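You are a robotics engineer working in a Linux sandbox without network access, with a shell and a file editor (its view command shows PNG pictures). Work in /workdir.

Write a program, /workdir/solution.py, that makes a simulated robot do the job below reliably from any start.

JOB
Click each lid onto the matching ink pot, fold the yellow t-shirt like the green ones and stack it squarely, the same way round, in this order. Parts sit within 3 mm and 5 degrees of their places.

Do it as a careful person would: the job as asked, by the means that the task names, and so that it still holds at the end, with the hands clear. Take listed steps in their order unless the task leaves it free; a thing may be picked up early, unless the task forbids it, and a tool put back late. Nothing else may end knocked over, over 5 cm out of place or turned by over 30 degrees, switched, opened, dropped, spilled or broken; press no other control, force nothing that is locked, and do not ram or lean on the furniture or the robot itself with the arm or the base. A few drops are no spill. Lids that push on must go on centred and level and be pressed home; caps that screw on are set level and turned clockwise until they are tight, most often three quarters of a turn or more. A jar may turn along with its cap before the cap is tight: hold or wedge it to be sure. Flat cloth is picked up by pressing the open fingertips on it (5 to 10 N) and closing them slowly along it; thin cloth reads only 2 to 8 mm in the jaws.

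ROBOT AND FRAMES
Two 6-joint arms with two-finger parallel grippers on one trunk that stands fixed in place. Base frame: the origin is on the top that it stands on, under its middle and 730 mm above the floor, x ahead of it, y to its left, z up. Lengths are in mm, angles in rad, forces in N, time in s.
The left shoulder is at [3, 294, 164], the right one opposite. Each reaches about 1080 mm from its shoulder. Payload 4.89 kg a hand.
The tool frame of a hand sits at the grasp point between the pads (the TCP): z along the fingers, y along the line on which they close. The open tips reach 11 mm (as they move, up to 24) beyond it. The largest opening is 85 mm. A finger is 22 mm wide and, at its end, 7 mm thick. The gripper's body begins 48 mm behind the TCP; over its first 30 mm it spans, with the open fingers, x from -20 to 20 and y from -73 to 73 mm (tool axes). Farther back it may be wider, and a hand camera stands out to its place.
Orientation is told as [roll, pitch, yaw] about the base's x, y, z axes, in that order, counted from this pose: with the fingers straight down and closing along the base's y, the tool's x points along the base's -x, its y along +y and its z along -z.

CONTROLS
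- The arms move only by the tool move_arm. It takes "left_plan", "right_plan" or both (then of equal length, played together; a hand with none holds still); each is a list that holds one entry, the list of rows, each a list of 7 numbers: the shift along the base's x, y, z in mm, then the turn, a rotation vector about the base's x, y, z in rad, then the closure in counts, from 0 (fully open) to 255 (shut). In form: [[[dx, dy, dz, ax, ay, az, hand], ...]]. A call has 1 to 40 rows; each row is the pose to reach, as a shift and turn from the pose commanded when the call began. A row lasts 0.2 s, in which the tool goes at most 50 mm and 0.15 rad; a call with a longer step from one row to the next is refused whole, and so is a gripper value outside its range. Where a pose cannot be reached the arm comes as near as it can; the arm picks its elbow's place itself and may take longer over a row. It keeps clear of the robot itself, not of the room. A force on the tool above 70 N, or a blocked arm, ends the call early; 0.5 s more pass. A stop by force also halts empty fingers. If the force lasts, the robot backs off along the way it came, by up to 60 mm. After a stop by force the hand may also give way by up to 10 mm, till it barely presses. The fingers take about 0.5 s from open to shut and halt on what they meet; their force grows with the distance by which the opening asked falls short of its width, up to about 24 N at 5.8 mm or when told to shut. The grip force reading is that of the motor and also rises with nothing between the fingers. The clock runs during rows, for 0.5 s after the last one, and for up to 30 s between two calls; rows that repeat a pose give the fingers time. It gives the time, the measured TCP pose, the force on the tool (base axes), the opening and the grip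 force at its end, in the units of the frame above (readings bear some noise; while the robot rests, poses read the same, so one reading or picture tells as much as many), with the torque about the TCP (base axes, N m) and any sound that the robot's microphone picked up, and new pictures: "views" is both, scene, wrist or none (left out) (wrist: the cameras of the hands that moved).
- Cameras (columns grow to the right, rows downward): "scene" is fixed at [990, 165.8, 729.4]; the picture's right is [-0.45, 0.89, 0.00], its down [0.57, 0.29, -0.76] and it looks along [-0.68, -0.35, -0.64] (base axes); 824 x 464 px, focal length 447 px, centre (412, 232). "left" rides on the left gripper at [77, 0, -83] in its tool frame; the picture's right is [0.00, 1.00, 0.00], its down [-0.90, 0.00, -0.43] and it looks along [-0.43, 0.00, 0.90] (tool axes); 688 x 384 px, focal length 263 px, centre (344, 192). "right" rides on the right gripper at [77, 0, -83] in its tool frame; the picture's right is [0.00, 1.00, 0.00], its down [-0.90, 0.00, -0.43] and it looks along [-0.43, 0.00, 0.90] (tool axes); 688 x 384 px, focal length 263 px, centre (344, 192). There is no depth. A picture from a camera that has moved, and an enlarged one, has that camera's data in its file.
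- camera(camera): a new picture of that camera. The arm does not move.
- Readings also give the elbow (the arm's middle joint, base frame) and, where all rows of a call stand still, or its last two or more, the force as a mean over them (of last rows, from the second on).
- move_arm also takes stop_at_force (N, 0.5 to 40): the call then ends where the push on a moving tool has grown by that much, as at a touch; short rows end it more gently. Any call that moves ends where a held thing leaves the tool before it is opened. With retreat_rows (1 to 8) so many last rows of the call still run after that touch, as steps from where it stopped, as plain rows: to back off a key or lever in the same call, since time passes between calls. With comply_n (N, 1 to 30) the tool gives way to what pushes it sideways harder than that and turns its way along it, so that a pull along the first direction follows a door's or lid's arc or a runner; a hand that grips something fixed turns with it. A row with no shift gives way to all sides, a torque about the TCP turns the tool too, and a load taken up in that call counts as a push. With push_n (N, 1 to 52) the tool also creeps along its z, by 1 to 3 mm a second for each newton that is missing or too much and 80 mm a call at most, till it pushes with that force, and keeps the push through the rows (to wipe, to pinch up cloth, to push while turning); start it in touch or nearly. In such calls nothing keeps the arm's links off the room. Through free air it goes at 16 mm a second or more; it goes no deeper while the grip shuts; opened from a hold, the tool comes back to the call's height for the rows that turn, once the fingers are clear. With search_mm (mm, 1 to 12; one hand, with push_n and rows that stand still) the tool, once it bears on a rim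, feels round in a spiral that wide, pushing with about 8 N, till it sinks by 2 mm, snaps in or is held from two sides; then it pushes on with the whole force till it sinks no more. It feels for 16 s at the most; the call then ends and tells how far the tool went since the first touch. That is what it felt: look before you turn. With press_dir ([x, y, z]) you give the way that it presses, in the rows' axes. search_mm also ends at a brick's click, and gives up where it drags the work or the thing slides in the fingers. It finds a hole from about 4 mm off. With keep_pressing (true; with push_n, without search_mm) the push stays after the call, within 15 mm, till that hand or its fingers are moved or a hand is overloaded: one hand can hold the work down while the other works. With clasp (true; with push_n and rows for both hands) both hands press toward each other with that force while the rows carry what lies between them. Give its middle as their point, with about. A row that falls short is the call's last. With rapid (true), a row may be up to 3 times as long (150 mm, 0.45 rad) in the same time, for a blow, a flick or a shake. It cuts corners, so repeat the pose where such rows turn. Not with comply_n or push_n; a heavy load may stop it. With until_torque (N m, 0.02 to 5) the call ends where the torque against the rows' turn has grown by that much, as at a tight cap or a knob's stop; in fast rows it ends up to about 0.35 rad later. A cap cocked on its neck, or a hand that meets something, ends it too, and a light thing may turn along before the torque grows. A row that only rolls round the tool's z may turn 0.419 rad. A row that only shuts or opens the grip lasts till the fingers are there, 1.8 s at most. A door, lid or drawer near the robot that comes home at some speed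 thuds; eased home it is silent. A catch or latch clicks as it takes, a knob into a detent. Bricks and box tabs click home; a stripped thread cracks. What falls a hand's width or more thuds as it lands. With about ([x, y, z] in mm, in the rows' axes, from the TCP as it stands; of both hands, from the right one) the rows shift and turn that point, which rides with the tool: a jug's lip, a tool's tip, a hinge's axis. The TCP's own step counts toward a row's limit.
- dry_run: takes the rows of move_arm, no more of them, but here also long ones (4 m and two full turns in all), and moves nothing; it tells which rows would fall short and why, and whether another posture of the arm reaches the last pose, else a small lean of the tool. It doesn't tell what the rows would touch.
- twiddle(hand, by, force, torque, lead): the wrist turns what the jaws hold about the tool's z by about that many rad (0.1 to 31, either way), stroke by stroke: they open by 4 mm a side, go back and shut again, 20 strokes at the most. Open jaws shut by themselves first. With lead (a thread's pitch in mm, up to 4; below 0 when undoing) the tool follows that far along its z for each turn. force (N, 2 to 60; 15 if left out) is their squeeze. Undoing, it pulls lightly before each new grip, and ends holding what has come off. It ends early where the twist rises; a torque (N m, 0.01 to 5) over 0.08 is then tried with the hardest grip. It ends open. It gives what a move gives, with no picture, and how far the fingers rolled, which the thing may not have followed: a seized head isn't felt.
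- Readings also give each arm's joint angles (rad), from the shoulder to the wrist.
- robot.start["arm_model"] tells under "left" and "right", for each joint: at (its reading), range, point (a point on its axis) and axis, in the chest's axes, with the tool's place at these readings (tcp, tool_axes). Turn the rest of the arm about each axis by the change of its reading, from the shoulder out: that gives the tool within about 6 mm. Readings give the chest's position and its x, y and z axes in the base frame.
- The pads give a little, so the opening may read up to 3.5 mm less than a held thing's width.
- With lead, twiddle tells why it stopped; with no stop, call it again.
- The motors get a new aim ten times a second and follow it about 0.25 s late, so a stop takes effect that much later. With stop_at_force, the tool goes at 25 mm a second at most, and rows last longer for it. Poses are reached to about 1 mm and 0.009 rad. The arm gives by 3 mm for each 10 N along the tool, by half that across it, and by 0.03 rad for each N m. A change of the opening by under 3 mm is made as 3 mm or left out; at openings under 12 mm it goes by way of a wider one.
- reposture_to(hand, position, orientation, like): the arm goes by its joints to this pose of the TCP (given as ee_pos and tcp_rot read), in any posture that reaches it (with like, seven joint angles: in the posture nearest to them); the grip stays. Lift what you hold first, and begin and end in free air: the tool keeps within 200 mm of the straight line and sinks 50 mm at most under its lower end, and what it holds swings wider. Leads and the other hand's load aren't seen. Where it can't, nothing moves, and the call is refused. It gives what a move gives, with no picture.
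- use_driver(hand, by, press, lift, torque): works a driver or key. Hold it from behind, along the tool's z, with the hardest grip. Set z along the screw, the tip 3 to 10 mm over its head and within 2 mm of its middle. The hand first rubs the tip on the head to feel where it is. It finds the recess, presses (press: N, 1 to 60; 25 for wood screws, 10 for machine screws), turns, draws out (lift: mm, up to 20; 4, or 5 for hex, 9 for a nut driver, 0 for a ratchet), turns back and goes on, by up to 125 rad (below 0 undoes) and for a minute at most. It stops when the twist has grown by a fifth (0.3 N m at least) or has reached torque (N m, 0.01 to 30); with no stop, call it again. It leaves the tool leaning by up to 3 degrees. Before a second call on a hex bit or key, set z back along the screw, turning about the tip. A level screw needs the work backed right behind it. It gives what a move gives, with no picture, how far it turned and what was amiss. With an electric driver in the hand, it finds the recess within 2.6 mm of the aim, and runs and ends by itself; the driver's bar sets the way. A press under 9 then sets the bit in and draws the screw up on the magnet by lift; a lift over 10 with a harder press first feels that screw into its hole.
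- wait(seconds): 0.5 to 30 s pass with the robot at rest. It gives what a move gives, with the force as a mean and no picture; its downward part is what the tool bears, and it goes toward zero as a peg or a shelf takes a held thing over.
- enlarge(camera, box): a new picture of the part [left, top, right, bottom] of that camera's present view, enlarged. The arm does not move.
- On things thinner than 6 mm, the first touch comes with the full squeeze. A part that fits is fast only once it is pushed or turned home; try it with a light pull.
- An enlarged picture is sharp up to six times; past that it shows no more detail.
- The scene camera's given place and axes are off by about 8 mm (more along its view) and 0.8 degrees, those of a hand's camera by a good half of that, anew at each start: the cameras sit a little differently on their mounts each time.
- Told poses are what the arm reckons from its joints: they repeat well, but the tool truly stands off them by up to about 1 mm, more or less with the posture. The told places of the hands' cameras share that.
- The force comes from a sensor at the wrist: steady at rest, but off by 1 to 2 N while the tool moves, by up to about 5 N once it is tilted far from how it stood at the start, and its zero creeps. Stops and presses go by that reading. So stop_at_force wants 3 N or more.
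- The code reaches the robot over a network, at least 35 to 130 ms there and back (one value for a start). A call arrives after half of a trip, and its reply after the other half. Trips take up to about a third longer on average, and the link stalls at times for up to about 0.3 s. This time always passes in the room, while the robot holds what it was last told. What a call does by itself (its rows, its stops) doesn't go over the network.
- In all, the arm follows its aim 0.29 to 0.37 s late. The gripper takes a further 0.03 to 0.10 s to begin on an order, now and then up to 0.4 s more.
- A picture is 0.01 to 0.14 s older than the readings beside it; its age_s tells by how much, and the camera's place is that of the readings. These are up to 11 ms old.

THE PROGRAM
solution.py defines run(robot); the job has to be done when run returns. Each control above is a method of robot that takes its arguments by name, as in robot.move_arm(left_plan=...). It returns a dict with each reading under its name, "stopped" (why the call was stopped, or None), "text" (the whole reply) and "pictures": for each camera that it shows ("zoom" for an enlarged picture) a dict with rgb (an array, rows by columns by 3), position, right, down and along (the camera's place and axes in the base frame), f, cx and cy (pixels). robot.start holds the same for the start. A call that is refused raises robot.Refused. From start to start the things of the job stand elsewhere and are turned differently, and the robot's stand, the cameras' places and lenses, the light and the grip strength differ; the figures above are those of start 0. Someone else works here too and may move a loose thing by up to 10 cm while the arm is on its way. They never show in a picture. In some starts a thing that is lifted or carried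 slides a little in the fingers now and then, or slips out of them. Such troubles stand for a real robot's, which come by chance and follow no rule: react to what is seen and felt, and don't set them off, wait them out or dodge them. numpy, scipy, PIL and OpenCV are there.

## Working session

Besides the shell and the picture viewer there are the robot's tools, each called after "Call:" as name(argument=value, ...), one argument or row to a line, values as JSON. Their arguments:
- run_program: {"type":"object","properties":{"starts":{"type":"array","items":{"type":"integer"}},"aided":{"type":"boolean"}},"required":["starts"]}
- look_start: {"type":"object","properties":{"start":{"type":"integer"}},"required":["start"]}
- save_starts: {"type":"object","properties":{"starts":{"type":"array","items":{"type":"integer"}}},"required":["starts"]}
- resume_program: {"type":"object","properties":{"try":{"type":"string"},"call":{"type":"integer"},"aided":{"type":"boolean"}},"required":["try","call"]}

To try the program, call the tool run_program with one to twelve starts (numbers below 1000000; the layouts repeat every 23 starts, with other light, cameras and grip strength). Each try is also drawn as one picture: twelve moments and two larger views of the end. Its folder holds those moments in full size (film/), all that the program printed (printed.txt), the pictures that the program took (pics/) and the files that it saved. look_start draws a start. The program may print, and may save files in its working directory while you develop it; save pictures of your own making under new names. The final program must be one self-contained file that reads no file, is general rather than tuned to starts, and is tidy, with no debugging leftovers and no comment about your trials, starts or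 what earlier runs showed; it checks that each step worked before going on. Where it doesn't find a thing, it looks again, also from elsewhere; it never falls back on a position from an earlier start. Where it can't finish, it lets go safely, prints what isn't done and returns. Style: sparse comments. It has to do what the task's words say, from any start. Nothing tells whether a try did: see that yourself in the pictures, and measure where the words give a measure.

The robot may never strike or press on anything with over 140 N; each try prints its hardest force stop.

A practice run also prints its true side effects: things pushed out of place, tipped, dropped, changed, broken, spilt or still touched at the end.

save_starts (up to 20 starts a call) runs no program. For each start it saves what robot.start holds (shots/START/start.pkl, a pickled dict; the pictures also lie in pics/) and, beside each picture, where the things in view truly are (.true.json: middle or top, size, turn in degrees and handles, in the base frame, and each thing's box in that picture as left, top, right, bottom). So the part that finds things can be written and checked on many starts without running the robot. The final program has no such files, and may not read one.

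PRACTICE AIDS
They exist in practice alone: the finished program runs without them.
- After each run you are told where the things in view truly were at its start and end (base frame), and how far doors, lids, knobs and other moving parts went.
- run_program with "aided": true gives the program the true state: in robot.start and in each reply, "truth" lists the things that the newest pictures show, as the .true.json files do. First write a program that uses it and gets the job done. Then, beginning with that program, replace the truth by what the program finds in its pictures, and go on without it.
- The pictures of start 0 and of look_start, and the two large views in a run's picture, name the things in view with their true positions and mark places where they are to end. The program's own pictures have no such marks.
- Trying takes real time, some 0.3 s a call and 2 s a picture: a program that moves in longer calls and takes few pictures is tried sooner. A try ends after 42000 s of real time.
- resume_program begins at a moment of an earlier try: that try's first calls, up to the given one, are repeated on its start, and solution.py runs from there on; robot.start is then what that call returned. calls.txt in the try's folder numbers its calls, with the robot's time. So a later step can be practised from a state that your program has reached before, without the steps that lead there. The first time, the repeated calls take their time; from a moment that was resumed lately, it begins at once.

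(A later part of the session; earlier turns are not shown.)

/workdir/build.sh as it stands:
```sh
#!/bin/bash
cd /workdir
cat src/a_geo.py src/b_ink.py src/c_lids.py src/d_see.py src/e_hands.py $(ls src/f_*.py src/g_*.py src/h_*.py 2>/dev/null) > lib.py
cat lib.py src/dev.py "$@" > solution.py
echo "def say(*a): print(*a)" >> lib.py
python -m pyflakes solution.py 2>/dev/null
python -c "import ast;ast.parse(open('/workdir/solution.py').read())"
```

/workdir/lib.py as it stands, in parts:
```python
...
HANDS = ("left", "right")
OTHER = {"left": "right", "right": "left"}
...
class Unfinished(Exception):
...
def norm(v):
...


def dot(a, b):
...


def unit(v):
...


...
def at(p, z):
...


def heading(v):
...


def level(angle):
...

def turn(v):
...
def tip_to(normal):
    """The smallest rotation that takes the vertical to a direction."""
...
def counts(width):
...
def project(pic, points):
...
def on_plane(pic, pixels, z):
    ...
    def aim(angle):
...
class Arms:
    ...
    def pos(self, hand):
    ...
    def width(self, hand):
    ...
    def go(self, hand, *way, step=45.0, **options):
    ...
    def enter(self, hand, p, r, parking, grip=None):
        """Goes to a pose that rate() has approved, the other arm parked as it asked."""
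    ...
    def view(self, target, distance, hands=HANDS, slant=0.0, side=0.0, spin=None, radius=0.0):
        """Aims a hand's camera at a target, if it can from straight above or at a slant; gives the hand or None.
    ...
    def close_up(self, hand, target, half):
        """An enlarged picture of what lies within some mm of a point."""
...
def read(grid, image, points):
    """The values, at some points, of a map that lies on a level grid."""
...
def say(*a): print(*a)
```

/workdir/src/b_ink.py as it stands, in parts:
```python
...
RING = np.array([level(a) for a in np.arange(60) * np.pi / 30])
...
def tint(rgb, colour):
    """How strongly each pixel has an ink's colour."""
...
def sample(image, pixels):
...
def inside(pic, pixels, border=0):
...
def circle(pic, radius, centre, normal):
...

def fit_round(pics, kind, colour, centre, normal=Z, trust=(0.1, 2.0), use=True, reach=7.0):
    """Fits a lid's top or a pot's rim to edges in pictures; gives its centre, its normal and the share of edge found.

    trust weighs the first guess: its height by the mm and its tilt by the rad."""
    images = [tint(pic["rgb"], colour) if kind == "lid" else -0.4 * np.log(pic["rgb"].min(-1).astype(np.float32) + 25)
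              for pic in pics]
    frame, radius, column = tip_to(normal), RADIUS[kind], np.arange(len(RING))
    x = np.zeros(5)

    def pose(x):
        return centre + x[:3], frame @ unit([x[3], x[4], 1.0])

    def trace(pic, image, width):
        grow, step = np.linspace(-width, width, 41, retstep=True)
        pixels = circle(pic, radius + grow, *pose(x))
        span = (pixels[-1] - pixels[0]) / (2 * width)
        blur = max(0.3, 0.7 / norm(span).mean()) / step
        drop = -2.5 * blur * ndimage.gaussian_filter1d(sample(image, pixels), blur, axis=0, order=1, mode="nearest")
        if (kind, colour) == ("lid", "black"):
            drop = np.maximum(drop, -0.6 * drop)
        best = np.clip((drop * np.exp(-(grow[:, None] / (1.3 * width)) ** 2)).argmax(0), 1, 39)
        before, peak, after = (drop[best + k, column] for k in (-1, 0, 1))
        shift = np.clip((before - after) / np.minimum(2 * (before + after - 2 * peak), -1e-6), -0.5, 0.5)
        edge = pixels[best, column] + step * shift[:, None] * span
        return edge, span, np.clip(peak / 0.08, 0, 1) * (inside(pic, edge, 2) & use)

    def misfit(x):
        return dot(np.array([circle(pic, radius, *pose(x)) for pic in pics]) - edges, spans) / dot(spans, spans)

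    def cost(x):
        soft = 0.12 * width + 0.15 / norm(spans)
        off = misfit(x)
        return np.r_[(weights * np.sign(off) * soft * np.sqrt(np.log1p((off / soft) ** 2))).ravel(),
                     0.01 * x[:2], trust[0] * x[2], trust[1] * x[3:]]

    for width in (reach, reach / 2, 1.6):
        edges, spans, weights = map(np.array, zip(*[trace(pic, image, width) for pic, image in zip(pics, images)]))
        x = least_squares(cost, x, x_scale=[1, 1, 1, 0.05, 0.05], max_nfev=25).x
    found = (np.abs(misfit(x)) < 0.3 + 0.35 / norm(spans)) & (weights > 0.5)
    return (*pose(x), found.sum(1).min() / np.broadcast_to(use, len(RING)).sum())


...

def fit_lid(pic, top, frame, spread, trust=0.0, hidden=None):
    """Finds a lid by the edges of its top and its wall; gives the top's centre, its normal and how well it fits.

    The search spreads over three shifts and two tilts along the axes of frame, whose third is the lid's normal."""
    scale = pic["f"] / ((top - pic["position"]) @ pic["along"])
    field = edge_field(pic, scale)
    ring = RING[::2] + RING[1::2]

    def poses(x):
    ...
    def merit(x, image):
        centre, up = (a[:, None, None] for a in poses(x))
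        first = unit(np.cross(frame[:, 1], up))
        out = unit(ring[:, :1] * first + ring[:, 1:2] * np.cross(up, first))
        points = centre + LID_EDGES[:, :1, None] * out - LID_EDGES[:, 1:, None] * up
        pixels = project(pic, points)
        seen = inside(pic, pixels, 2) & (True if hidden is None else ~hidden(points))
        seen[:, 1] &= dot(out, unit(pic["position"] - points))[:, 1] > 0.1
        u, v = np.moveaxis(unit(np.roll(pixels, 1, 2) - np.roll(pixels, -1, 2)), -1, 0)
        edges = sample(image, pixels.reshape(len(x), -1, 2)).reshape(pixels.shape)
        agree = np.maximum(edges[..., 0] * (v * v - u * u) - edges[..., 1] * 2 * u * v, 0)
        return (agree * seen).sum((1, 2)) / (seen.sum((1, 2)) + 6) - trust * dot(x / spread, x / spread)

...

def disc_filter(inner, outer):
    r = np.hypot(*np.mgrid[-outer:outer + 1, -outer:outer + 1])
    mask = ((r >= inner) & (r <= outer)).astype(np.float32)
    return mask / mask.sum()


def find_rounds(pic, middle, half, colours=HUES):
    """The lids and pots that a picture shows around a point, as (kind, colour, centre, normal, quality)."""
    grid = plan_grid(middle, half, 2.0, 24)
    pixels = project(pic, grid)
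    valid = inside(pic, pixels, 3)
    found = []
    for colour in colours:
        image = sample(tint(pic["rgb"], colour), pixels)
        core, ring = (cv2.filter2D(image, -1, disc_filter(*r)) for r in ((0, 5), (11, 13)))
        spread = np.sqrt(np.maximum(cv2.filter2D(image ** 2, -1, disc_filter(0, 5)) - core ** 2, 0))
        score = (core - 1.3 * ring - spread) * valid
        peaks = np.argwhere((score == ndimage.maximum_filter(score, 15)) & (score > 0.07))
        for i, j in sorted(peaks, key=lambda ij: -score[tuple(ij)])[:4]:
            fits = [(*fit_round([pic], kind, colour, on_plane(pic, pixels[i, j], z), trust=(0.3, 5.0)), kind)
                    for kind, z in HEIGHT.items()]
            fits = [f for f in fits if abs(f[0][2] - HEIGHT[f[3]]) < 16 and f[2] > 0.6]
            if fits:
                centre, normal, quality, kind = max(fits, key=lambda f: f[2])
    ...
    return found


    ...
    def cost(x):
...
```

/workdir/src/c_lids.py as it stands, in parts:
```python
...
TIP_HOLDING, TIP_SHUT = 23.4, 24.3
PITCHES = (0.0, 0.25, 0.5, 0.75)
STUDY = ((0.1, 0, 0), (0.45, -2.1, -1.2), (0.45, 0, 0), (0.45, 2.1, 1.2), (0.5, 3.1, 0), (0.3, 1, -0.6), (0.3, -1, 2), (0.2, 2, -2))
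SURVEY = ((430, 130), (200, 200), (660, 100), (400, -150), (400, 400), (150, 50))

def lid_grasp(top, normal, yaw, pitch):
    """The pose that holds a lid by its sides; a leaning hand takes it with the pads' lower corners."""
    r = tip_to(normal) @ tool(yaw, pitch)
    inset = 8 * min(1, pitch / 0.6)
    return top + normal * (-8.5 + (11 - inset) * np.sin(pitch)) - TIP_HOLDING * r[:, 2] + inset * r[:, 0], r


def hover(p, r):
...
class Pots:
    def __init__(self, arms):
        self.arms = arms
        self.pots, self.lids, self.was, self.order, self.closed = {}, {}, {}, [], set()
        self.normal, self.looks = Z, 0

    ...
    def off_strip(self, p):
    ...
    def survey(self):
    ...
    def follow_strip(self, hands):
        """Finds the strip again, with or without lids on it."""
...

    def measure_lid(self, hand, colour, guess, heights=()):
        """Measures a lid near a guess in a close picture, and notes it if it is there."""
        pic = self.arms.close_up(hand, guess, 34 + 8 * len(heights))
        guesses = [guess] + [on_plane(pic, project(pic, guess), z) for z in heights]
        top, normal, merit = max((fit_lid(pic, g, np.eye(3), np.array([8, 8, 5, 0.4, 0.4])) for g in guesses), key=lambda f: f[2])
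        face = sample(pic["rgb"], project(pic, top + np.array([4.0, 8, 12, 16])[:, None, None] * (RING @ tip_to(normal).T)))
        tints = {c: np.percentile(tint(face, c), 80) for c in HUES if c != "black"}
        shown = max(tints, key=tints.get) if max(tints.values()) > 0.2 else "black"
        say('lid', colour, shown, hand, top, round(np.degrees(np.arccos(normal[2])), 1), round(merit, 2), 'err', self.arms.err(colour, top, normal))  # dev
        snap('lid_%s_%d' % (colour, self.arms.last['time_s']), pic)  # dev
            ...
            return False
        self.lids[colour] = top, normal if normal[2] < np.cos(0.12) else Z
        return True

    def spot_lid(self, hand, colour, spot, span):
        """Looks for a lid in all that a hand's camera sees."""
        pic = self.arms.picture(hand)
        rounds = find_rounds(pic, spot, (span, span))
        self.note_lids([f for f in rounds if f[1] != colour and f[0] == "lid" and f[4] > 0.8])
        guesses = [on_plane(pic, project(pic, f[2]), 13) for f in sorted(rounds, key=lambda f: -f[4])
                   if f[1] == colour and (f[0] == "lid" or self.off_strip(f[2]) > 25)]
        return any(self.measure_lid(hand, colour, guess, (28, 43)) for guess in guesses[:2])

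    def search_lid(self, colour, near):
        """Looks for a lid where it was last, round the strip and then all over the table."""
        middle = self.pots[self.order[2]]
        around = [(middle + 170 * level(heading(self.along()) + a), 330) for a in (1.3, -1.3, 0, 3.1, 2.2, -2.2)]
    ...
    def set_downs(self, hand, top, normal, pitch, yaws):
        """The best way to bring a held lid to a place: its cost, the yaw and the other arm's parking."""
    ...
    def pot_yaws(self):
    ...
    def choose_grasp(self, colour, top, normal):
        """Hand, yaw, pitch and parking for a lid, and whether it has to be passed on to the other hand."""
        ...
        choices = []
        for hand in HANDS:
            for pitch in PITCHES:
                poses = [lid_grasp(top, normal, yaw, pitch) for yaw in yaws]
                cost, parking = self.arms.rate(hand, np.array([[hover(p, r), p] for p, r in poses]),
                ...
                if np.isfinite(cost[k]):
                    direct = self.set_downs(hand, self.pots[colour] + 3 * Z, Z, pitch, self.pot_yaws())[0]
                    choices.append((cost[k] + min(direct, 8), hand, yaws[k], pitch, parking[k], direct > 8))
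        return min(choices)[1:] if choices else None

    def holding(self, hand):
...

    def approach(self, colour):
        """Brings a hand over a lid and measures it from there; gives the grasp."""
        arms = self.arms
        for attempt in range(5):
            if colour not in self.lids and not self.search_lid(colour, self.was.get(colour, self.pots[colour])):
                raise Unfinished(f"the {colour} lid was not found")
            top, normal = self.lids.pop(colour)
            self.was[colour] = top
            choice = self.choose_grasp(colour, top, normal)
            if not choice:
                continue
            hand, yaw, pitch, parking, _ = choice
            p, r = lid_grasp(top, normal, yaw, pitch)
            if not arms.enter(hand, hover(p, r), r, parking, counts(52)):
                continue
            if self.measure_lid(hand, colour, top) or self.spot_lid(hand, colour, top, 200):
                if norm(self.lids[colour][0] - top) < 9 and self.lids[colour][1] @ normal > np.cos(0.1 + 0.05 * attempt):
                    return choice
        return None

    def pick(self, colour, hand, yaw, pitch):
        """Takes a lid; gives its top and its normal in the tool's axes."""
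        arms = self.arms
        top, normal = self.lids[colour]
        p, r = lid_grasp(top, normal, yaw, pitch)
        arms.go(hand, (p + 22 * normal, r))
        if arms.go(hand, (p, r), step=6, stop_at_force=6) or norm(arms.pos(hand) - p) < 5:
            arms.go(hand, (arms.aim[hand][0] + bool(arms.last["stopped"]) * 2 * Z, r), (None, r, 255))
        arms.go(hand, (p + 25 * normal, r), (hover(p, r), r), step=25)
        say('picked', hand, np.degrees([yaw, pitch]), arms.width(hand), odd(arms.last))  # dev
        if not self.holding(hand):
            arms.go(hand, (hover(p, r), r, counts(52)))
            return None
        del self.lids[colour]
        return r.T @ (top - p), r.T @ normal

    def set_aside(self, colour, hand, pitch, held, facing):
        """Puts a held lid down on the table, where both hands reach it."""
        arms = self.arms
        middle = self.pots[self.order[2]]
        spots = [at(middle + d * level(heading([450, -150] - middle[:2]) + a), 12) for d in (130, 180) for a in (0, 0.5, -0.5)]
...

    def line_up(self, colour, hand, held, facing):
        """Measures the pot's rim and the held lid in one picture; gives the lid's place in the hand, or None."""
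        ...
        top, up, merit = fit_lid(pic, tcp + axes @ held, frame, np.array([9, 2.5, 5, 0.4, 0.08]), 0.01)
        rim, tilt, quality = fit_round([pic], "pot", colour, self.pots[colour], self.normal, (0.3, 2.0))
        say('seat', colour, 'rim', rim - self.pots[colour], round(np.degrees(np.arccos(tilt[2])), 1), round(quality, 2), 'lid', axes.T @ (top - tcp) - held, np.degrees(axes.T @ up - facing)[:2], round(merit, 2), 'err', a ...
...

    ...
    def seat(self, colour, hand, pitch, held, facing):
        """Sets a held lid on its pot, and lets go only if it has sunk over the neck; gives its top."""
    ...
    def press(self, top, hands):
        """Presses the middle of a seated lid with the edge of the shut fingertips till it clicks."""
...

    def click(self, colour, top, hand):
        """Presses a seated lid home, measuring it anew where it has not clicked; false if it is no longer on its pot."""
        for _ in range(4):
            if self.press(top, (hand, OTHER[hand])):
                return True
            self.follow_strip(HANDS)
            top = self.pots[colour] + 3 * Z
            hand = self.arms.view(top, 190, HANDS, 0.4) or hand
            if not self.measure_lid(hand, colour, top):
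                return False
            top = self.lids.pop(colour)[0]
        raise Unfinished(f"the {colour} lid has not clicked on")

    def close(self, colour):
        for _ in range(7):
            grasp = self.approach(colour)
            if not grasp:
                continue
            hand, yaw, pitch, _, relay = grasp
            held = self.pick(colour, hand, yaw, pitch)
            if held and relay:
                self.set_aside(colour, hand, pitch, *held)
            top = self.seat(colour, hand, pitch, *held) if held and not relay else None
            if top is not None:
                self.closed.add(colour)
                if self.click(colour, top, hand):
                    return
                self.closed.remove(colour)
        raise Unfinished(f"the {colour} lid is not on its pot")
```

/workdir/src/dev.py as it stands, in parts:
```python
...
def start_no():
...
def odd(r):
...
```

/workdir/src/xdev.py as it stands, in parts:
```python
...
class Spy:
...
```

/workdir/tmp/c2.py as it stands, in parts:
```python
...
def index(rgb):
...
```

```bash
cd /workdir && grep -n "red\|picked" runs/045_start177/log.txt | cut -c1-220 | head -40; echo; grep -n "red\|picked" runs/045_start181/log.txt | cut -c1-220 | head -24; ls runs | tail -16; cd tmp; python sf.py 044 045 | cut -c1-200
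```

```text
5:[150] picked right [ 0.  14.3] 0.0 []
9:[169] picked right [330.   28.6] 36.0 []
14:[200] picked right [345.  43.] 36.0 []
19:[234] lid red red right [ 51.8 159.7  15.5] 7.8 0.65 err (array([-0.5, -0.6,  1.1]), 14)
20:[237] lid red red right [ 51.1 160.   16.4] 12.1 0.64 err (array([-1. , -0.6,  2. ]), 14)
21:[246] picked right [15.  14.3] 0.0 ['heard: thud', 'stopped in row 4 (right hand): the held thing left the tool; the commanded pose is now the measured one']
22:[252] lid red red right [ 51.7 148.   18.4] 15.3 0.55 err (array([-2.1,  1.3,  5.1]), 10)
23:[266] lid red red left [ 53.6 145.4  14.7] 10.4 0.62 err (array([-0.7,  0. ,  1.2]), 10)
24:[271] lid red red left [ 54.5 145.7  14.4] 10.2 0.63 err (array([0. , 0.5, 1. ]), 10)
25:[278] picked left [225.   0.] 36.4 []
26:[283] seat red rim [ 1.2 -0.6 -0.5] 3.3 0.9 lid [-0.7  0.2 -0.7] [-1.8  0. ] 0.59 err (array([ 0.7, -0.3,  0.7]), 1) (array([ 0.1,  0.1, 14.3]), 0)
43:[525] picked left [255.   28.6] 36.0 []

6:[147] picked right [15.  0.] 36.4 []
11:[176] picked right [15.  0.] 36.4 []
15:[199] lid red red right [353.9 211.7  17.8] 0.3 0.62 err (array([-0. , -0.3,  1.3]), 0)
16:[207] picked right [15.  0.] 0.0 []
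17:[210] lid red red right [359.5 206.8  19.6] 0.9 0.6 err (array([-0.4, -0.2,  3.1]), 180)
18:[217] picked right [15.  0.] 35.2 []
19:[221] seat red rim [ 0.5  0.1 -0.3] 1.3 1.0 lid [-2.  -1.   6.3] [19.2  0.8] 0.56 err (array([ 3. , -0.5, -5.1]), 180) (array([ 1.6, -0.3, 14.3]), 0)
33:[331] lid red red right [372.2 102.3  41.7] 8.5 0.51 err (array([-1.1, -2.5, -4.7]), 180)
37:[369] lid red red right [370.7 101.9  39.2] 7.8 0.51 err (array([-1.8, -1.5, -7.3]), 180)
41:[414] lid red red right [376.  105.3  47.3] 3.9 0.61 err (array([ 0.6, -0.7,  0.8]), 180)
45:[462] lid red red right [375.4 106.   38.2] 14.5 0.52 err (array([-3.8, -1.6, -8.1]), 180)
55:<run_path>.Unfinished: the red lid has not clicked on
58:[478] picked right [15.  0.] 36.0 []
63:[521] picked right [15.  0.] 36.4 []
044_start160
045_start161
045_start164
045_start165
045_start168
045_start169
045_start170
045_start171
045_start172
045_start173
045_start177
045_start181
045_start183
046_start177
047_start177
048_start181
139 [85 91 91 90 93] [84 84 85 89 82] neck -1 cuffs [-223   89] [241 102]
140 [89 91 91 89 87] [87 87 85 83 79] neck -2 cuffs [-235   96] [227 126]
143 [78 86 89 92 87] [93 90 88 89 91] neck +5 cuffs [-224   98] [232 126]
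144 [93 98 97 82 68] [88 92 94 92 86] neck -5 cuffs [-222  106] [226 100]
152 [90 90 95 96 93] [88 88 89 88 81] neck +0 cuffs [-229   93] [239 107]
153 [86 88 87 86 78] [91 90 91 91 88] neck +4 cuffs [-217   91] [240 103]
155 [83 90 93 93 86] [93 91 91 91 79] neck +4 cuffs [-222   74] [239 105]
156 [ 96  94 100  94  79] [84 90 92 92 89] neck -7 cuffs [-210  118] [221 103]
157 [79 85 87 86 80] [91 89 83 76 73] neck +5 cuffs [-220   92] [236 100]
159 [85 91 97 94 87] [76 76 77 67 60] neck +5 cuffs [-223  106] [219 103]
161 [91 89 83 91 86] [90 88 89 91 88] neck -5 cuffs [-242   87] [219 130]
165 [ 92  94  99 103  96] [85 85 87 93 81] neck -1 cuffs [-211   73] [242 106]
169 [107 108 117 114  90] [89 93 92 91 82] neck -9 cuffs [-203  129] [228  98]
170 [89 90 88 96 99] [85 89 90 88 77] neck -0 cuffs [-221   82] [243 100]
171 [93 95 94 93 88] [75 79 81 67 94] neck +1 cuffs [-234   99] [235 104]
172 [89 88 88 90 86] [81 90 90 90 86] neck -3 cuffs [-213   84] [238  99]
173 [87 91 92 91 86] [73 77 82 81 76] neck -2 cuffs [-229  113] [201 102]
177 [89 94 97 94 91] [80 90 92 92 86] neck -2 cuffs [-210  102] [233 101]
181 [72 79 86 89 82] [ 95  92  87  72 100] neck +11 cuffs [-214   82] [239 103]
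[89. 91. 92. 92. 87. 87. 89. 89. 89. 82. -1.] [7.3 5.6 7.2 6.5 6.9 6.2 4.8 4.4 8.4 8.4 4.7]
```

```bash
cd /workdir && cat src/x13.py; cat runs/046_start177/log.txt runs/047_start177/log.txt runs/048_start181/log.txt | cut -c1-200 | head -30; sed -n 1,22p runs/045_start177/log.txt | cut -c1-170; ls runs/045_start177/pics | grep zoom.png | head -14
```

```text
def run(robot):
    A = Arms(Spy(robot))
    def st(tag):
        r = robot.camera(camera='scene')
        print(tag, A.pos('right'), A.width('right'), A.force('right'), odd(A.last)[:2], [(t['name'][:3], t['centre'], t['tilt']) for t in r['truth'] if t['name'][:5] in ('red p', 'inkin')])
        return r
    r = st('start')
    print(A.rot('right').T * 10, truth(r, 'red pot')[0])
    A.close_up('right', A.pos('right') + 20 * A.rot('right')[:, 2], 35)
    for w in (44, 38, 33, 0):
        A.go('right', (None, None, counts(w))); st('shut')
    A.go('right', (A.aim['right'][0] + 30 * Z,)); st('up')
[85] study left 4 32 [1.1 4.1 6.5] [0.8 0.6] [214.4 215.3  35.9] [-35.8 -37.7  -0.1] 5
[133] study right 4 33 [-2.6 -1.8  7.9] [0.6 1.4] [214.7 215.   36.1] [-36.  -37.5  -0.2] 5
[141] lid black black right [296.7 304.8  17.6] 2.6 0.68 err (array([ 0.5, -0. ,  1.1]), 0)
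[145] lid black black right [296.5 305.1  17.1] 3.8 0.68 err (array([0.6, 0.4, 0.6]), 0)
[150] picked right [ 0.  14.3] 0.0 []
[153] lid black black right [307.6 298.9  20.5] 22.9 0.13 err (array([ 83.5, -20.1,   4.5]), 0)
[159] lid black black right [226.4 317.9  15.6] 2.8 0.66 err (array([ 0.2, -0.2, -0.9]), 0)
[162] lid black black right [226.8 317.5  17.9] 3.3 0.64 err (array([ 1. , -0.7,  1.4]), 0)
[169] picked right [330.   28.6] 36.0 []
[175] seat black rim [-0.4  0.6 -1.1] 3.4 1.0 lid [-0.5  0.3  0.8] [2.7 0.1] 0.68 err (array([0.7, 0.4, 0.3]), 1) (array([-0.9,  0.7, 14. ]), 0)
[181] touch (0, 0) 1.8 []
[188] press right 8.594366926962348 28 [ 0.2  1.1 -3.1] [-5.7 -7.3 29.2] ['heard: snap']
[194] lid purple purple right [209.7 375.2  17.6] 1.6 0.66 err (array([0.8, 0. , 1.1]), 0)
[200] picked right [345.  43.] 36.0 []
[205] seat purple rim [ 0.6  0.2 -1. ] 2.2 1.0 lid [1.5 0.1 0. ] [ 1.6 -1.6] 0.59 err (array([0.3, 1. , 0.7]), 3) (array([-0.2, -0.1, 13.9]), 0)
[212] touch (0, 0) 2.3 []
[218] rocked 1.8 []
[228] press right 8.594366926962348 28 [-0.1  0.7 -2.5] [-2.9 -5.3 27.2] ['heard: snap']
[234] lid red red right [ 51.8 159.7  15.5] 7.8 0.65 err (array([-0.5, -0.6,  1.1]), 14)
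[237] lid red red right [ 51.1 160.   16.4] 12.1 0.64 err (array([-1. , -0.6,  2. ]), 14)
[246] picked right [15.  14.3] 0.0 ['heard: thud', 'stopped in row 4 (right hand): the held thing left the tool; the commanded pose is now the measured one']
[252] lid red red right [ 51.7 148.   18.4] 15.3 0.55 err (array([-2.1,  1.3,  5.1]), 10)
031_zoom.png
034_zoom.png
042_zoom.png
045_zoom.png
048_zoom.png
056_zoom.png
070_zoom.png
078_zoom.png
095_zoom.png
098_zoom.png
107_zoom.png
113_zoom.png
116_zoom.png
123_zoom.png
```

```bash
cd /workdir && cp -r src old/src_pre049 && python - <<'EOF'
import re
p='src/b_ink.py'; s=open(p).read()
s=s.replace("def fit_lid(pic, top, frame, spread, trust=0.0, hidden=None):","def fit_lid(pic, top, frame, spread, trust=0.0):")
s=s.replace("seen = inside(pic, pixels, 2) & (True if hidden is None else ~hidden(points))","seen = inside(pic, pixels, 2)")
s=s.replace("def fit_round(pics, kind, colour, centre, normal=Z, trust=(0.1, 2.0), use=True, reach=7.0):","def fit_round(pic, kind, colour, centre, normal, trust):")
s=s.replace('''    """Fits a lid's top or a pot's rim to edges in pictures; gives its centre, its normal and the share of edge found.

    trust weighs the first guess: its height by the mm and its tilt by the rad."""
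    images = [tint(pic["rgb"], colour) if kind == "lid" else -0.4 * np.log(pic["rgb"].min(-1).astype(np.float32) + 25)
              for pic in pics]
''','''    """Fits a lid's top or a pot's rim to edges in a picture; gives its centre, its normal and the share of edge found.

    trust weighs the first guess of its tilt."""
    image = tint(pic["rgb"], colour) if kind == "lid" else -0.4 * np.log(pic["rgb"].min(-1).astype(np.float32) + 25)
''')
s=s.replace("def trace(pic, image, width):","def trace(width):")
s=s.replace("np.clip(peak / 0.08, 0, 1) * (inside(pic, edge, 2) & use)","np.clip(peak / 0.08, 0, 1) * inside(pic, edge, 2)")
s=s.replace("dot(np.array([circle(pic, radius, *pose(x)) for pic in pics]) - edges, spans)","dot(circle(pic, radius, *pose(x)) - edges, spans)")
s=s.replace('''np.r_[(weights * np.sign(off) * soft * np.sqrt(np.log1p((off / soft) ** 2))).ravel(),
                     0.01 * x[:2], trust[0] * x[2], trust[1] * x[3:]]''','''np.r_[weights * np.sign(off) * soft * np.sqrt(np.log1p((off / soft) ** 2)), x * [0.01, 0.01, 0.3, trust, trust]]''')
s=s.replace("for width in (reach, reach / 2, 1.6):","for width in (7.0, 3.5, 1.6):")
s=s.replace("edges, spans, weights = map(np.array, zip(*[trace(pic, image, width) for pic, image in zip(pics, images)]))","edges, spans, weights = trace(width)")
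s=s.replace("return (*pose(x), found.sum(1).min() / np.broadcast_to(use, len(RING)).sum())","return (*pose(x), found.mean())")
s=s.replace("fit_round([pic], kind, colour, on_plane(pic, pixels[i, j], z), trust=(0.3, 5.0))","fit_round(pic, kind, colour, on_plane(pic, pixels[i, j], z), Z, 5.0)")
s=s.replace('''def disc_filter(''','''def hollowness(pic, top, normal):
    """How much brighter the far half of a lid's rim is than what lies just inside it, as on a lid that is upside down."""
    rays = RING @ tip_to(normal).T
    rays = rays[rays @ (top - pic["position"]) > 0]
    light = np.log(sample(pic["rgb"], project(pic, top + np.array([16.9, 14.3])[:, None, None] * rays)).max(-1) + 10.0)
    return float(np.median(light[0] - light[1]))


def disc_filter(''')
open(p,'w').write(s)

p='src/c_lids.py'; s=open(p).read()
s=s.replace('fit_round([pic], "pot", colour, self.pots[colour], self.normal, (0.3, 2.0))','fit_round(pic, "pot", colour, self.pots[colour], self.normal, 2.0)')
s=s.replace("PITCHES = (0.0, 0.25, 0.5, 0.75)","PITCHES, TURN_FROM, TURN_TO = (0.0, 0.25, 0.5, 0.75), -0.8, 1.4")
s=s.replace('''    inset = 8 * min(1, pitch / 0.6)
    return top + normal * (-8.5 + (11 - inset) * np.sin(pitch)) - TIP_HOLDING''','''    inset = 8 * np.clip(pitch / 0.6, -1, 1)
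    return top + normal * (-8.5 + (11 - abs(inset)) * abs(np.sin(pitch))) - TIP_HOLDING''')
s=s.replace('''        self.pots, self.lids, self.was, self.order, self.closed = {}, {}, {}, [], set()
        self.normal, self.looks = Z, 0''','''        self.pots, self.lids, self.was, self.order, self.closed = {}, {}, {}, [], set()
        self.normal, self.looks, self.upturned = Z, 0, False''')
s=s.replace('''    def measure_lid(self, hand, colour, guess, heights=()):
        """Measures a lid near a guess in a close picture, and notes it if it is there."""
        pic = self.arms.close_up(hand, guess, 34 + 8 * len(heights))
        guesses = [guess] + [on_plane(pic, project(pic, guess), z) for z in heights]
        top, normal, merit = max((fit_lid(pic, g, np.eye(3), np.array([8, 8, 5, 0.4, 0.4])) for g in guesses), key=lambda f: f[2])
''','''    def measure_lid(self, hand, colour, guess, heights=()):
        """Measures a lid near a guess in a close picture, and notes it if it is there."""
        pic = self.arms.close_up(hand, guess, 34 + 8 * len(heights))
        guesses = [guess] + [on_plane(pic, project(pic, guess), z) for z in heights]
        top, normal, merit = max((fit_lid(pic, g, np.eye(3), np.array([8, 8, 5, 0.4, 0.4])) for g in guesses), key=lambda f: f[2])
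''')
s=s.replace("round(merit, 2), 'err', self.arms.err(colour, top, normal))  # dev","round(merit, 2), 'err', self.arms.err(colour, top, normal), 'hollow %.2f' % hollowness(pic, top, normal), normal[:2] * 57.3)  # dev")
s=s.replace('''        self.lids[colour] = top, normal if normal[2] < np.cos(0.12) else Z
        return True
''','''        self.lids[colour] = top, normal if normal[2] < np.cos(0.12) else Z
        self.upturned = hollowness(pic, top, normal) > 0.13
        return True

    def examine(self, colour, hand):
        """Measures a lid that leans or seems upturned from three sides, since one steep view can mislead."""
        top, found = self.lids[colour][0], []
        for side in (0, 2.1, 4.2):
            hand = self.arms.view(top, 190, (hand, OTHER[hand]), 0.5, side) or hand
            if self.measure_lid(hand, colour, top):
                found.append(np.r_[np.ravel(self.lids[colour]), self.upturned])
        if found:
            middle = np.median(found, 0)
            self.lids[colour], self.upturned = (middle[:3], unit(middle[3:6])), middle[6] > 0.5
''')
s=s.replace('''            for pitch in PITCHES:
                poses''','''            for pitch in (TURN_FROM,) if self.upturned else PITCHES:
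                poses''')
s=s.replace('''                    direct = self.set_downs(hand, self.pots[colour] + 3 * Z, Z, pitch, self.pot_yaws())[0]
                    choices.append((cost[k] + min(direct, 8), hand, yaws[k], pitch, parking[k], direct > 8))''','''                    onward = self.topplings(hand) if self.upturned else self.set_downs(hand, self.pots[colour] + 3 * Z, Z, pitch, self.pot_yaws())
                    choices.append((cost[k] + min(onward[0], 8), hand, yaws[k], pitch, parking[k], onward[0] > 8))''')
old=s[s.index("    def approach(self, colour):"):s.index("    def line_up(")]
new='''    def approach(self, colour):
        """Brings a hand over a lid and measures it from there; gives the grasp."""
        arms, examined, self.upturned = self.arms, False, False
        for _ in range(6):
            if colour not in self.lids and not self.search_lid(colour, self.was.get(colour, self.pots[colour])):
                raise Unfinished(f"the {colour} lid was not found")
            top, normal = self.lids.pop(colour)
            self.was[colour] = top
            choice = self.choose_grasp(colour, top, normal)
            if not choice:
                continue
            hand, yaw, pitch, parking, _ = choice
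            p, r = lid_grasp(top, normal, yaw, pitch)
            if not arms.enter(hand, hover(p, r), r, parking, counts(52)):
                continue
            if examined:
                self.lids[colour] = top, normal
                return choice
            if self.measure_lid(hand, colour, top) or self.spot_lid(hand, colour, top, 200):
                if self.upturned or pitch == TURN_FROM or min(normal[2], self.lids[colour][1][2]) < 1:
                    self.examine(colour, hand)
                    examined = True
                elif norm(self.lids[colour][0] - top) < 9:
                    return choice
        return None

    def still_there(self, hand, top, normal):
        found, _, merit = fit_lid(self.arms.close_up(hand, top, 34), top, tip_to(normal), np.array([8, 8, 3, 0.2, 0.2]))
        say('there', found - top, round(merit, 2))  # dev
        return merit > 0.4 and norm((found - top)[:2]) < 5.5

    def pick(self, colour, hand, yaw, pitch):
        """Takes a lid, unless it has moved; gives its top and its normal in the tool's axes."""
        arms = self.arms
        top, normal = self.lids[colour]
        p, r = lid_grasp(top, normal, yaw, pitch)
        arms.go(hand, (p + 22 * normal, r))
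        down = arms.go(hand, (p, r), step=6, stop_at_force=6) or norm(arms.pos(hand) - p) < 5
        if down and self.still_there(hand, top, normal):
            arms.go(hand, (arms.aim[hand][0] + bool(arms.last["stopped"]) * 2 * Z, r), (None, r, 255))
        arms.go(hand, (p + 25 * normal, r), (hover(p, r), r), step=25)
        say('picked', hand, np.degrees([yaw, pitch]), arms.width(hand), odd(arms.last))  # dev
        if not self.holding(hand):
            arms.go(hand, (hover(p, r), r, counts(52)))
            return None
        del self.lids[colour]
        return r.T @ (top - p), r.T @ normal

    def free_spots(self, z):
        """Spots between the strip and the middle of the table, the freest first."""
        middle = self.pots[self.order[2]]
        spots = [at(middle + d * level(heading([450, -150] - middle[:2]) + a), z) for d in (130, 180, 240) for a in (0, 0.5, -0.5)]
        return sorted(spots, key=lambda s: -min([70, self.off_strip(s)] + [norm((s - top)[:2]) for top, _ in self.lids.values()]))

    def set_aside(self, colour, hand, pitch, held, facing):
        """Puts a held lid down on the table, where both hands reach it."""
        arms, spot = self.arms, self.free_spots(12)[0]
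        _, yaw, parking = self.set_downs(hand, spot, Z, pitch, ANY_YAW)
        p, r = lid_grasp(spot, Z, yaw, pitch)
        if arms.enter(hand, hover(p, r), r, parking):
            r = turn(np.cross(r @ facing, Z)) @ r
            p = spot - r @ held
            arms.go(hand, (p + 18 * Z, r))
            arms.go(hand, (p - 8 * Z, r), step=3, stop_at_force=3)
            arms.go(hand, (None, r, counts(52)), (hover(p, r), r))
        self.lids[colour] = spot, Z

    def topplings(self, hand):
        """The best way to bring a nearly level hand just over a free spot: its cost, the yaw, the parking and the spot."""
        return min(((*self.set_downs(hand, spot, Z, TURN_TO, ANY_YAW), spot) for spot in self.free_spots(34)[:7]), key=lambda way: way[0])

    def turn_over(self, colour, hand, held):
        """Turns an upturned lid well past its edge and lets it topple."""
        _, yaw, parking, spot = self.topplings(hand)
        p, r = lid_grasp(spot, Z, yaw, TURN_TO)
        if self.arms.enter(hand, p + 90 * Z, r, parking):
            self.arms.go(hand, (p, r), step=5, stop_at_force=5)
            self.arms.go(hand, (None, r, counts(56)), (None, r), (None, r), (p + 90 * Z, r))
        self.lids[colour] = at(p + r @ held + 12 * r[:, 2], 13), Z

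'''
s=s.replace(old,new)
s=s.replace("SURVEY = (","ANY_YAW = [(yaw, 0) for yaw in np.arange(24) * np.pi / 12]\nSURVEY = (")
old=s[s.index("    def click(self"):]
new='''    def click(self, colour, top, hand):
        """Presses a seated lid home, measuring it anew where it has not clicked; false if it has to be taken up again."""
        for _ in range(3):
            if self.press(top, (hand, OTHER[hand])):
                return True
            self.follow_strip(HANDS)
            top = self.pots[colour] + 6 * Z
            hand = self.arms.view(top, 190, HANDS, 0.4) or hand
            if not self.measure_lid(hand, colour, top) or self.upturned:
                return False
            top = self.lids.pop(colour)[0]
        self.lids[colour] = top, Z
        return False

    def close(self, colour):
        for _ in range(9):
            grasp = self.approach(colour)
            held = grasp and self.pick(colour, *grasp[:3])
            if not held:
                continue
            hand, _, pitch, _, relay = grasp
            if relay:
                self.set_aside(colour, hand, pitch, *held)
            elif pitch == TURN_FROM:
                self.turn_over(colour, hand, held[0])
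            elif (top := self.seat(colour, hand, pitch, *held)) is not None:
                self.closed.add(colour)
                if self.click(colour, top, hand):
                    return
                self.closed.remove(colour)
        raise Unfinished(f"the {colour} lid has not clicked onto its pot")
'''
s=s.replace(old,new)
open(p,'w').write(s)
EOF
cat > src/x14.py <<'EOF'

def run(robot):
    A = Arms(Spy(robot))
    P = Pots(A); P.survey()
    n = start_no()
    todo = ['red'] if n == 177 else ['black', P.order[1] if P.order[1] != 'black' else P.order[0], P.order[3] if P.order[3] != 'black' else P.order[4]]
    for colour in todo:
        if n != 177:
            g = P.approach(colour)
            top, normal = P.lids.pop(colour); P.upturned = True
            hand, yaw, pitch, parking, relay = P.choose_grasp(colour, top, normal)
            say('FLIP', colour, hand, relay, P.topplings(hand))
            p, r = lid_grasp(top, normal, yaw, pitch)
            A.enter(hand, hover(p, r), r, parking, counts(52)); P.lids[colour] = top, normal
            held = P.pick(colour, hand, yaw, pitch)
            if held and not relay: P.turn_over(colour, hand, held[0])
            elif held: P.set_aside(colour, hand, pitch, *held)
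        try: P.close(colour)
        except Unfinished as e: say(e)
    say('end', A.last['time_s'])
EOF
./build.sh src/xdev.py src/x14.py
```

```text
(no output)
```

Call:
run_program(
  starts=[177,181,165,174],
  aided=true,
)

```text
start 177: the program ran to its end; ended at 115 s after 55 calls; force stops 0; side effects: none; picture: runs/049_start177/film.png
truly, at the start (base frame, mm): ink pot strip middle [143.0, 140.0, 21.0], turned -44.0 degrees; green pot lid middle [111.0, 244.0, 11.0], turned 133.0 degrees; blue pot lid middle [283.0, 392.0, 9.0], turned -90.0 degrees; red pot lid middle [53.0, 160.0, 9.0], turned -131.0 degrees; purple pot lid middle [209.0, 375.0, 11.0], turned -48.0 degrees; black pot lid middle [296.0, 305.0, 11.0], turned 112.0 degrees; yellow t-shirt middle [550.0, -485.0, 33.0], its own corners (two of the hem, then the upper outer ends) [[514.0, -519.0, 1.0], [547.0, -463.0, 1.0], [575.0, -402.0, 1.0], [553.0, -560.0, 1.0]], the middle of its top edge [568.0, -446.0, 40.0], 18% lying open; folded green t-shirt middle [744.0, -221.0, 31.0], turned 142.0 degrees; folded green t-shirt middle [750.0, -226.0, 10.0], turned 139.0 degrees
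truly, at the end (base frame, mm): ink pot strip middle [143.0, 139.0, 21.0], turned -44.0 degrees; green pot lid middle [111.0, 244.0, 11.0], turned 133.0 degrees; blue pot lid middle [283.0, 392.0, 9.0], turned -90.0 degrees; red pot lid middle [143.0, 139.0, 33.0], turned -130.0 degrees; purple pot lid middle [209.0, 375.0, 11.0], turned -48.0 degrees; black pot lid middle [296.0, 305.0, 11.0], turned 112.0 degrees; yellow t-shirt middle [550.0, -485.0, 33.0], its own corners (two of the hem, then the upper outer ends) [[514.0, -519.0, 1.0], [547.0, -463.0, 1.0], [575.0, -402.0, 1.0], [553.0, -560.0, 1.0]], the middle of its top edge [568.0, -446.0, 40.0], 18% lying open; inking mat middle [185.0, 257.0, 3.0], turned 133.0 degrees

start 181: the program ran to its end; ended at 175 s after 117 calls; force stops 0; side effects: none; picture: runs/049_start181/film.png
truly, at the start (base frame, mm): ink pot strip middle [368.0, 100.0, 21.0], turned -78.0 degrees; green pot lid middle [415.0, 198.0, 11.0], turned 77.0 degrees; blue pot lid middle [532.0, 72.0, 11.0], turned -92.0 degrees; red pot lid middle [354.0, 212.0, 11.0], turned 77.0 degrees; purple pot lid middle [538.0, 169.0, 11.0], turned 77.0 degrees; black pot lid middle [592.0, 151.0, 11.0], turned -76.0 degrees; yellow t-shirt middle [197.0, -632.0, 33.0], its own corners (two of the hem, then the upper outer ends) [[157.0, -602.0, 1.0], [218.0, -625.0, 1.0], [283.0, -642.0, 1.0], [124.0, -648.0, 1.0]], the middle of its top edge [239.0, -642.0, 40.0], 19% lying open; folded green t-shirt middle [513.0, -621.0, 31.0], turned 87.0 degrees; inking mat middle [467.0, 143.0, 3.0], turned 77.0 degrees; folded green t-shirt middle [515.0, -621.0, 10.0], turned 85.0 degrees
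truly, at the end (base frame, mm): ink pot strip middle [369.0, 102.0, 21.0], turned -78.0 degrees; green pot lid middle [415.0, 198.0, 11.0], turned 77.0 degrees; blue pot lid middle [318.0, 92.0, 33.0], turned -94.0 degrees; red pot lid middle [354.0, 212.0, 11.0], turned 77.0 degrees; purple pot lid middle [420.0, 113.0, 33.0], turned 66.0 degrees; black pot lid middle [471.0, 123.0, 33.0], turned -80.0 degrees; yellow t-shirt middle [197.0, -632.0, 33.0], its own corners (two of the hem, then the upper outer ends) [[157.0, -602.0, 1.0], [218.0, -625.0, 1.0], [283.0, -642.0, 1.0], [124.0, -648.0, 1.0]], the middle of its top edge [239.0, -642.0, 40.0], 19% lying open; inking mat middle [467.0, 143.0, 3.0], turned 77.0 degrees

start 165: the program ran to its end; ended at 210 s after 130 calls; force stops 0; side effects: none; picture: runs/049_start165/film.png
truly, at the start (base frame, mm): ink pot strip middle [607.0, 89.0, 21.0], turned 90.0 degrees; green pot lid middle [546.0, 150.0, 11.0], turned 177.0 degrees; blue pot lid middle [763.0, 192.0, 10.0], turned -157.0 degrees; red pot lid middle [488.0, 190.0, 11.0], turned 165.0 degrees; purple pot lid middle [662.0, 162.0, 11.0], turned -152.0 degrees; black pot lid middle [606.0, 173.0, 11.0], turned 90.0 degrees; yellow t-shirt middle [362.0, -603.0, 33.0], its own corners (two of the hem, then the upper outer ends) [[317.0, -581.0, 1.0], [382.0, -592.0, 1.0], [449.0, -597.0, 1.0], [293.0, -633.0, 1.0]], the middle of its top edge [406.0, -605.0, 39.0], 18% lying open; inking mat middle [607.0, 131.0, 3.0], turned 90.0 degrees; folded green t-shirt middle [671.0, -627.0, 31.0], turned 94.0 degrees; folded green t-shirt middle [670.0, -633.0, 10.0], turned 91.0 degrees
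truly, at the end (base frame, mm): ink pot strip middle [609.0, 89.0, 21.0], turned 90.0 degrees; green pot lid middle [546.0, 150.0, 11.0], turned 177.0 degrees; blue pot lid middle [661.0, 90.0, 33.0], turned 174.0 degrees; red pot lid middle [489.0, 190.0, 11.0], turned 165.0 degrees; purple pot lid middle [557.0, 89.0, 33.0], turned -167.0 degrees; black pot lid middle [505.0, 89.0, 33.0], turned 76.0 degrees; yellow t-shirt middle [362.0, -603.0, 33.0], its own corners (two of the hem, then the upper outer ends) [[317.0, -581.0, 1.0], [382.0, -592.0, 1.0], [449.0, -597.0, 1.0], [293.0, -633.0, 1.0]], the middle of its top edge [406.0, -605.0, 39.0], 18% lying open; inking mat middle [607.0, 131.0, 3.0], turned 90.0 degrees

start 174: the program ran to its end; ended at 227 s after 134 calls; force stops 0; side effects: none; picture: runs/049_start174/film.png
truly, at the start (base frame, mm): ink pot strip middle [527.0, 63.0, 21.0], turned 80.0 degrees; green pot lid middle [478.0, 179.0, 11.0], turned 126.0 degrees; blue pot lid middle [725.0, 151.0, 9.0], turned 110.0 degrees; red pot lid middle [410.0, 188.0, 11.0], turned -160.0 degrees; purple pot lid middle [644.0, 187.0, 11.0], turned -167.0 degrees; black pot lid middle [570.0, 181.0, 11.0], turned -73.0 degrees; yellow t-shirt middle [301.0, -618.0, 33.0], its own corners (two of the hem, then the upper outer ends) [[252.0, -607.0, 1.0], [317.0, -603.0, 1.0], [383.0, -591.0, 1.0], [241.0, -663.0, 1.0]], the middle of its top edge [343.0, -610.0, 40.0], 18% lying open; folded green t-shirt middle [610.0, -588.0, 31.0], turned 94.0 degrees; inking mat middle [560.0, 142.0, 3.0], turned 90.0 degrees
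truly, at the end (base frame, mm): ink pot strip middle [527.0, 61.0, 20.0], turned 81.0 degrees; green pot lid middle [478.0, 178.0, 11.0], turned 126.0 degrees; blue pot lid middle [578.0, 52.0, 31.0], turned 83.0 degrees; red pot lid middle [410.0, 188.0, 11.0], turned -160.0 degrees; purple pot lid middle [476.0, 68.0, 34.0], turned -176.0 degrees; black pot lid middle [425.0, 76.0, 35.0], turned -82.0 degrees; yellow t-shirt middle [301.0, -618.0, 33.0], its own corners (two of the hem, then the upper outer ends) [[252.0, -607.0, 1.0], [317.0, -603.0, 1.0], [383.0, -591.0, 1.0], [241.0, -663.0, 1.0]], the middle of its top edge [343.0, -610.0, 40.0], 18% lying open; inking mat middle [560.0, 142.0, 3.0], turned 90.0 degrees
```

```bash
cd /workdir; for s in 177 181 165 174; do echo == $s; grep -v "study\|touch\|rocked\|seat" runs/049_start$s/log.txt | sed 's/array//g' | cut -c1-150; done
```

```text
== 177
[74] lid red red right [ 52.1 159.   15.3] 12.5 0.66 err (([-0.5,  0.1,  0.9]), 14) hollow -0.02 [ -4.3 -11.6]
[78] lid red red right [ 52.6 159.3  14.8] 13.9 0.64 err (([0.5, 0.3, 0.5]), 14) hollow -0.01 [-9.9 -9.6]
[99] lid red red right [ 51.2 159.3  15.7] 16.5 0.63 err (([-0.7,  0.5,  1.5]), 14) hollow 0.00 [-11.3 -11.7]
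[102] lid red red right [ 52.  158.9  14.7] 13.6 0.65 err (([-0. , -0.3,  0.4]), 14) hollow 0.01 [-10.5  -8.5]
[118] there [-0.1 -0.1  3.5] 0.6
[125] picked left [225.   0.] 36.4 []
[154] press left 8.594366926962348 28 [-0.1 -0.6 -4.5] [-2.4  5.2 26.4] ['heard: snap']
[156] end 114.9
== 181
[64] lid black black right [592.3 150.8  18. ] 2.0 0.62 err (([ 0.4, -0.3,  1.5]), 0) hollow 0.01 [-1.6  1.2]
[64] FLIP black right True (np.float64(inf), np.float64(0.0), np.float64(inf), ([408.3, -23.5,  34. ]))
[72] picked right [ 15.  -45.8] 52.0 []
[76] lid black black right [592.  150.7  18.2] 1.6 0.61 err (([ 0.1, -0.5,  1.7]), 0) hollow 0.01 [-1.   1.2]
[80] there [ 0.4  0.  -0.5] 0.59
[85] picked right [15.  0.] 36.4 []
[117] press right 8.594366926962348 28 [ 1.3 -0.  -2.6] [-3.  -4.2 27.5] ['heard: snap']
[123] lid purple purple right [537.9 168.4  18.3] 0.3 0.57 err (([-0.1, -0.6,  1.8]), 0) hollow 0.02 [-0.   0.3]
[123] FLIP purple right True (np.float64(inf), np.float64(0.0), np.float64(inf), ([408.6, -23.2,  34. ]))
[130] there [5.2 3.2 6.7] 0.44
[133] picked right [ 15.  -45.8] 52.4 []
[138] lid purple black right [546.  176.1  20.9] 32.1 0.11 err (([-41.8,  34.1,   5.2]), 0) hollow -0.01 [-22.8 -20.2]
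[142] lid purple purple right [590.3 143.   17.3] 1.4 0.57 err (([ 0.1, -1. ,  0.8]), 0) hollow -0.01 [ 1.3 -0.3]
[146] lid purple purple right [590.1 143.1  18.1] 1.3 0.58 err (([ 0.2, -1. ,  1.6]), 0) hollow 0.02 [-0.5  1.2]
[149] there [ 0.4 -0.1 -0.2] 0.57
[156] picked right [15.  0.] 36.0 []
[192] press right 8.594366926962348 28 [-0.7  0.5 -3. ] [-6.2 -5.7 29. ] ['heard: snap']
[198] lid blue blue right [532.4  71.4  18. ] 1.8 0.64 err (([ 0.5, -0.8,  1.5]), 0) hollow 0.03 [-0.4  1.7]
[198] FLIP blue right True (np.float64(inf), np.float64(0.0), np.float64(inf), ([408.8, -22.7,  34. ]))
[205] there [-1.3 -0.8  0.2] 0.59
[212] picked right [ 15.  -45.8] 36.0 []
[227] lid blue blue right [409.3 -24.8  11.9] 1.3 0.64 err (([ 0.2, -0.9,  1.4]), 0) hollow 0.01 [1.2 0.5]
[230] there [ 0.5 -0.1  0.3] 0.58
[235] picked right [15.  0.] 36.0 []
[272] press right 8.594366926962348 28 [ 0.2 -0.4 -3.2] [-4.  -7.4 26.7] ['heard: snap']
[274] end 175.3
== 165
[65] lid black black right [605.8 173.7  16.4] 0.6 0.62 err (([-0.2,  0.6, -0.1]), 0) hollow 0.03 [0.1 0.6]
[65] FLIP black right True (np.float64(inf), np.float64(0.0), np.float64(inf), ([535.2, -19.5,  34. ]))
[71] there [-1.9  0.6  2.2] 0.48
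[76] picked right [  0.  -45.8] 36.4 []
[91] lid black black right [535.9 -19.1  10.2] 4.0 0.62 err (([-0.5,  0.8, -0.2]), 0) hollow 0.02 [3.9 0.9]
[94] there [-0.3 -0.1  1.1] 0.58
[99] picked right [0. 0.] 35.6 []
[134] press right 8.594366926962348 28 [ 0.2 -0.6 -1.8] [-6.4 -4.7 27.6] ['heard: snap']
[140] lid purple purple right [662.5 163.1  16.8] 4.0 0.62 err (([0.2, 1.2, 0.3]), 0) hollow 0.01 [ 3.8 -1.1]
[140] FLIP purple right True (np.float64(inf), np.float64(0.0), np.float64(inf), ([535.9, -20. ,  34. ]))
[146] there [-1.6  4.8 -1.2] 0.55
[155] picked right [  0.  -45.8] 36.4 []
[171] lid purple purple right [535.9 -20.8  11.6] 3.2 0.66 err (([-0.4,  1.3,  1.1]), 0) hollow 0.01 [ 3.  -1.2]
[175] there [-0.2  0.2  0. ] 0.62
[180] picked right [0. 0.] 35.6 []
[203] press right 8.594366926962348 28 [ 0.5  0.5 -1.2] [-6.3 -7.1 29. ] ['heard: snap']
[218] lid blue blue left [764.1 192.9  17.3] 17.4 0.64 err (([-0.5,  0.6,  2. ]), 16) hollow 0.00 [16.8  3.3]
[225] lid blue blue left [765.  192.6  15.6] 15.6 0.67 err (([0.5, 0.4, 0.3]), 16) hollow -0.01 [15.4  1.5]
[230] lid blue blue left [764.2 193.4  16.5] 16.2 0.68 err (([-0.3,  1.2,  1.2]), 16) hollow 0.00 [15.8  2.5]
[237] lid blue blue left [764.6 191.8  17.5] 17.5 0.66 err (([ 0. , -0.6,  2.2]), 16) hollow -0.01 [16.8  4. ]
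[239] FLIP blue left True (np.float64(inf), np.float64(0.0), np.float64(inf), ([536.6, -18.6,  34. ]))
[254] there [-1.8 -0.8  0.3] 0.5
[262] picked left [ 15.  -45.8] 36.0 []
[280] lid blue blue left [537.5 -18.8  12. ] 3.3 0.64 err (([0.2, 0.3, 1.5]), 0) hollow 0.01 [ 2.9 -1.7]
[284] there [-0.3  0.  -0.1] 0.6
[288] picked left [0. 0.] 36.0 []
[312] press left 8.594366926962348 28 [ 0.2 -0.6 -3.2] [-8.3  2.5 26.7] ['heard: snap']
[315] end 210.2
== 174
[75] lid black black right [569.7 180.   16.5] 1.0 0.65 err (([-0.2, -1.1, -0. ]), 0) hollow 0.01 [-0.9  0.3]
[76] FLIP black right True (np.float64(inf), np.float64(0.0), np.float64(inf), ([482.4, -61.6,  34. ]))
[81] there [0.2 0.5 0.2] 0.58
[88] picked right [345.  -45.8] 36.0 []
[104] lid black black right [483.9 -61.9   9.5] 2.5 0.62 err (([-0.3, -1. , -1. ]), 0) hollow -0.01 [2.2 1.3]
[108] there [0.2 0.4 0.1] 0.56
[114] picked right [345.   0.] 36.0 []
[157] press right 8.594366926962348 28 [-0.6  3.8 -3.5] [-5.9  1.2 28.5] ['heard: snap']
[165] lid purple purple right [643.5 186.1  17. ] 0.8 0.62 err (([-0.5, -1. ,  0.5]), 0) hollow 0.00 [0.5 0.7]
[165] FLIP purple right True (np.float64(inf), np.float64(0.0), np.float64(inf), ([482.4, -61.1,  34. ]))
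[171] there [-1.5  0.8 -0. ] 0.55
[178] picked right [345.  -45.8] 36.0 []
[193] lid purple purple right [482.9 -65.5  10.5] 1.1 0.66 err (([-0.2, -0.6,  0. ]), 0) hollow -0.00 [1.  0.4]
[197] there [ 0.4  0.1 -0.5] 0.61
[204] picked right [345.   0.] 35.6 []
[247] press right 8.594366926962348 28 [ 0.5  3.2 -2.8] [-5.7  1.7 27.5] ['heard: snap']
[255] lid blue blue right [725.  150.1  15.9] 14.7 0.66 err (([-1.4, -0.9,  1.6]), 13) hollow 0.01 [14.6  0.1]
[260] lid blue blue right [726.  150.1  14.7] 13.3 0.67 err (([-0.2, -0.7,  0.3]), 13) hollow -0.01 [13.1 -1.2]
[266] lid blue blue right [725.7 150.8  16. ] 14.5 0.67 err (([-0.7, -0.2,  1.6]), 13) hollow -0.00 [14.4 -0. ]
[272] lid blue blue right [725.2 149.7  15.4] 13.5 0.67 err (([-1.1, -1.4,  1.1]), 13) hollow 0.00 [13.3  0.7]
[287] FLIP blue left True (np.float64(inf), np.float64(0.0), np.float64(inf), ([482.2, -63.2,  34. ]))
[293] there [-0.3  1.9 -0.9] 0.52
[300] picked left [  0.  -45.8] 36.0 []
[315] lid blue blue left [482.8 -62.6  10.6] 2.4 0.65 err (([-0.4,  0.3,  0.1]), 0) hollow -0.00 [2.1 1.1]
[319] there [ 0.8  0.  -1.2] 0.6
[326] picked left [345.   0.] 36.4 []
[350] press left 8.594366926962348 28 [ 0.4 -0.2 -1.3] [-4.7  0.  28.1] ['heard: snap']
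[352] end 227.0
```

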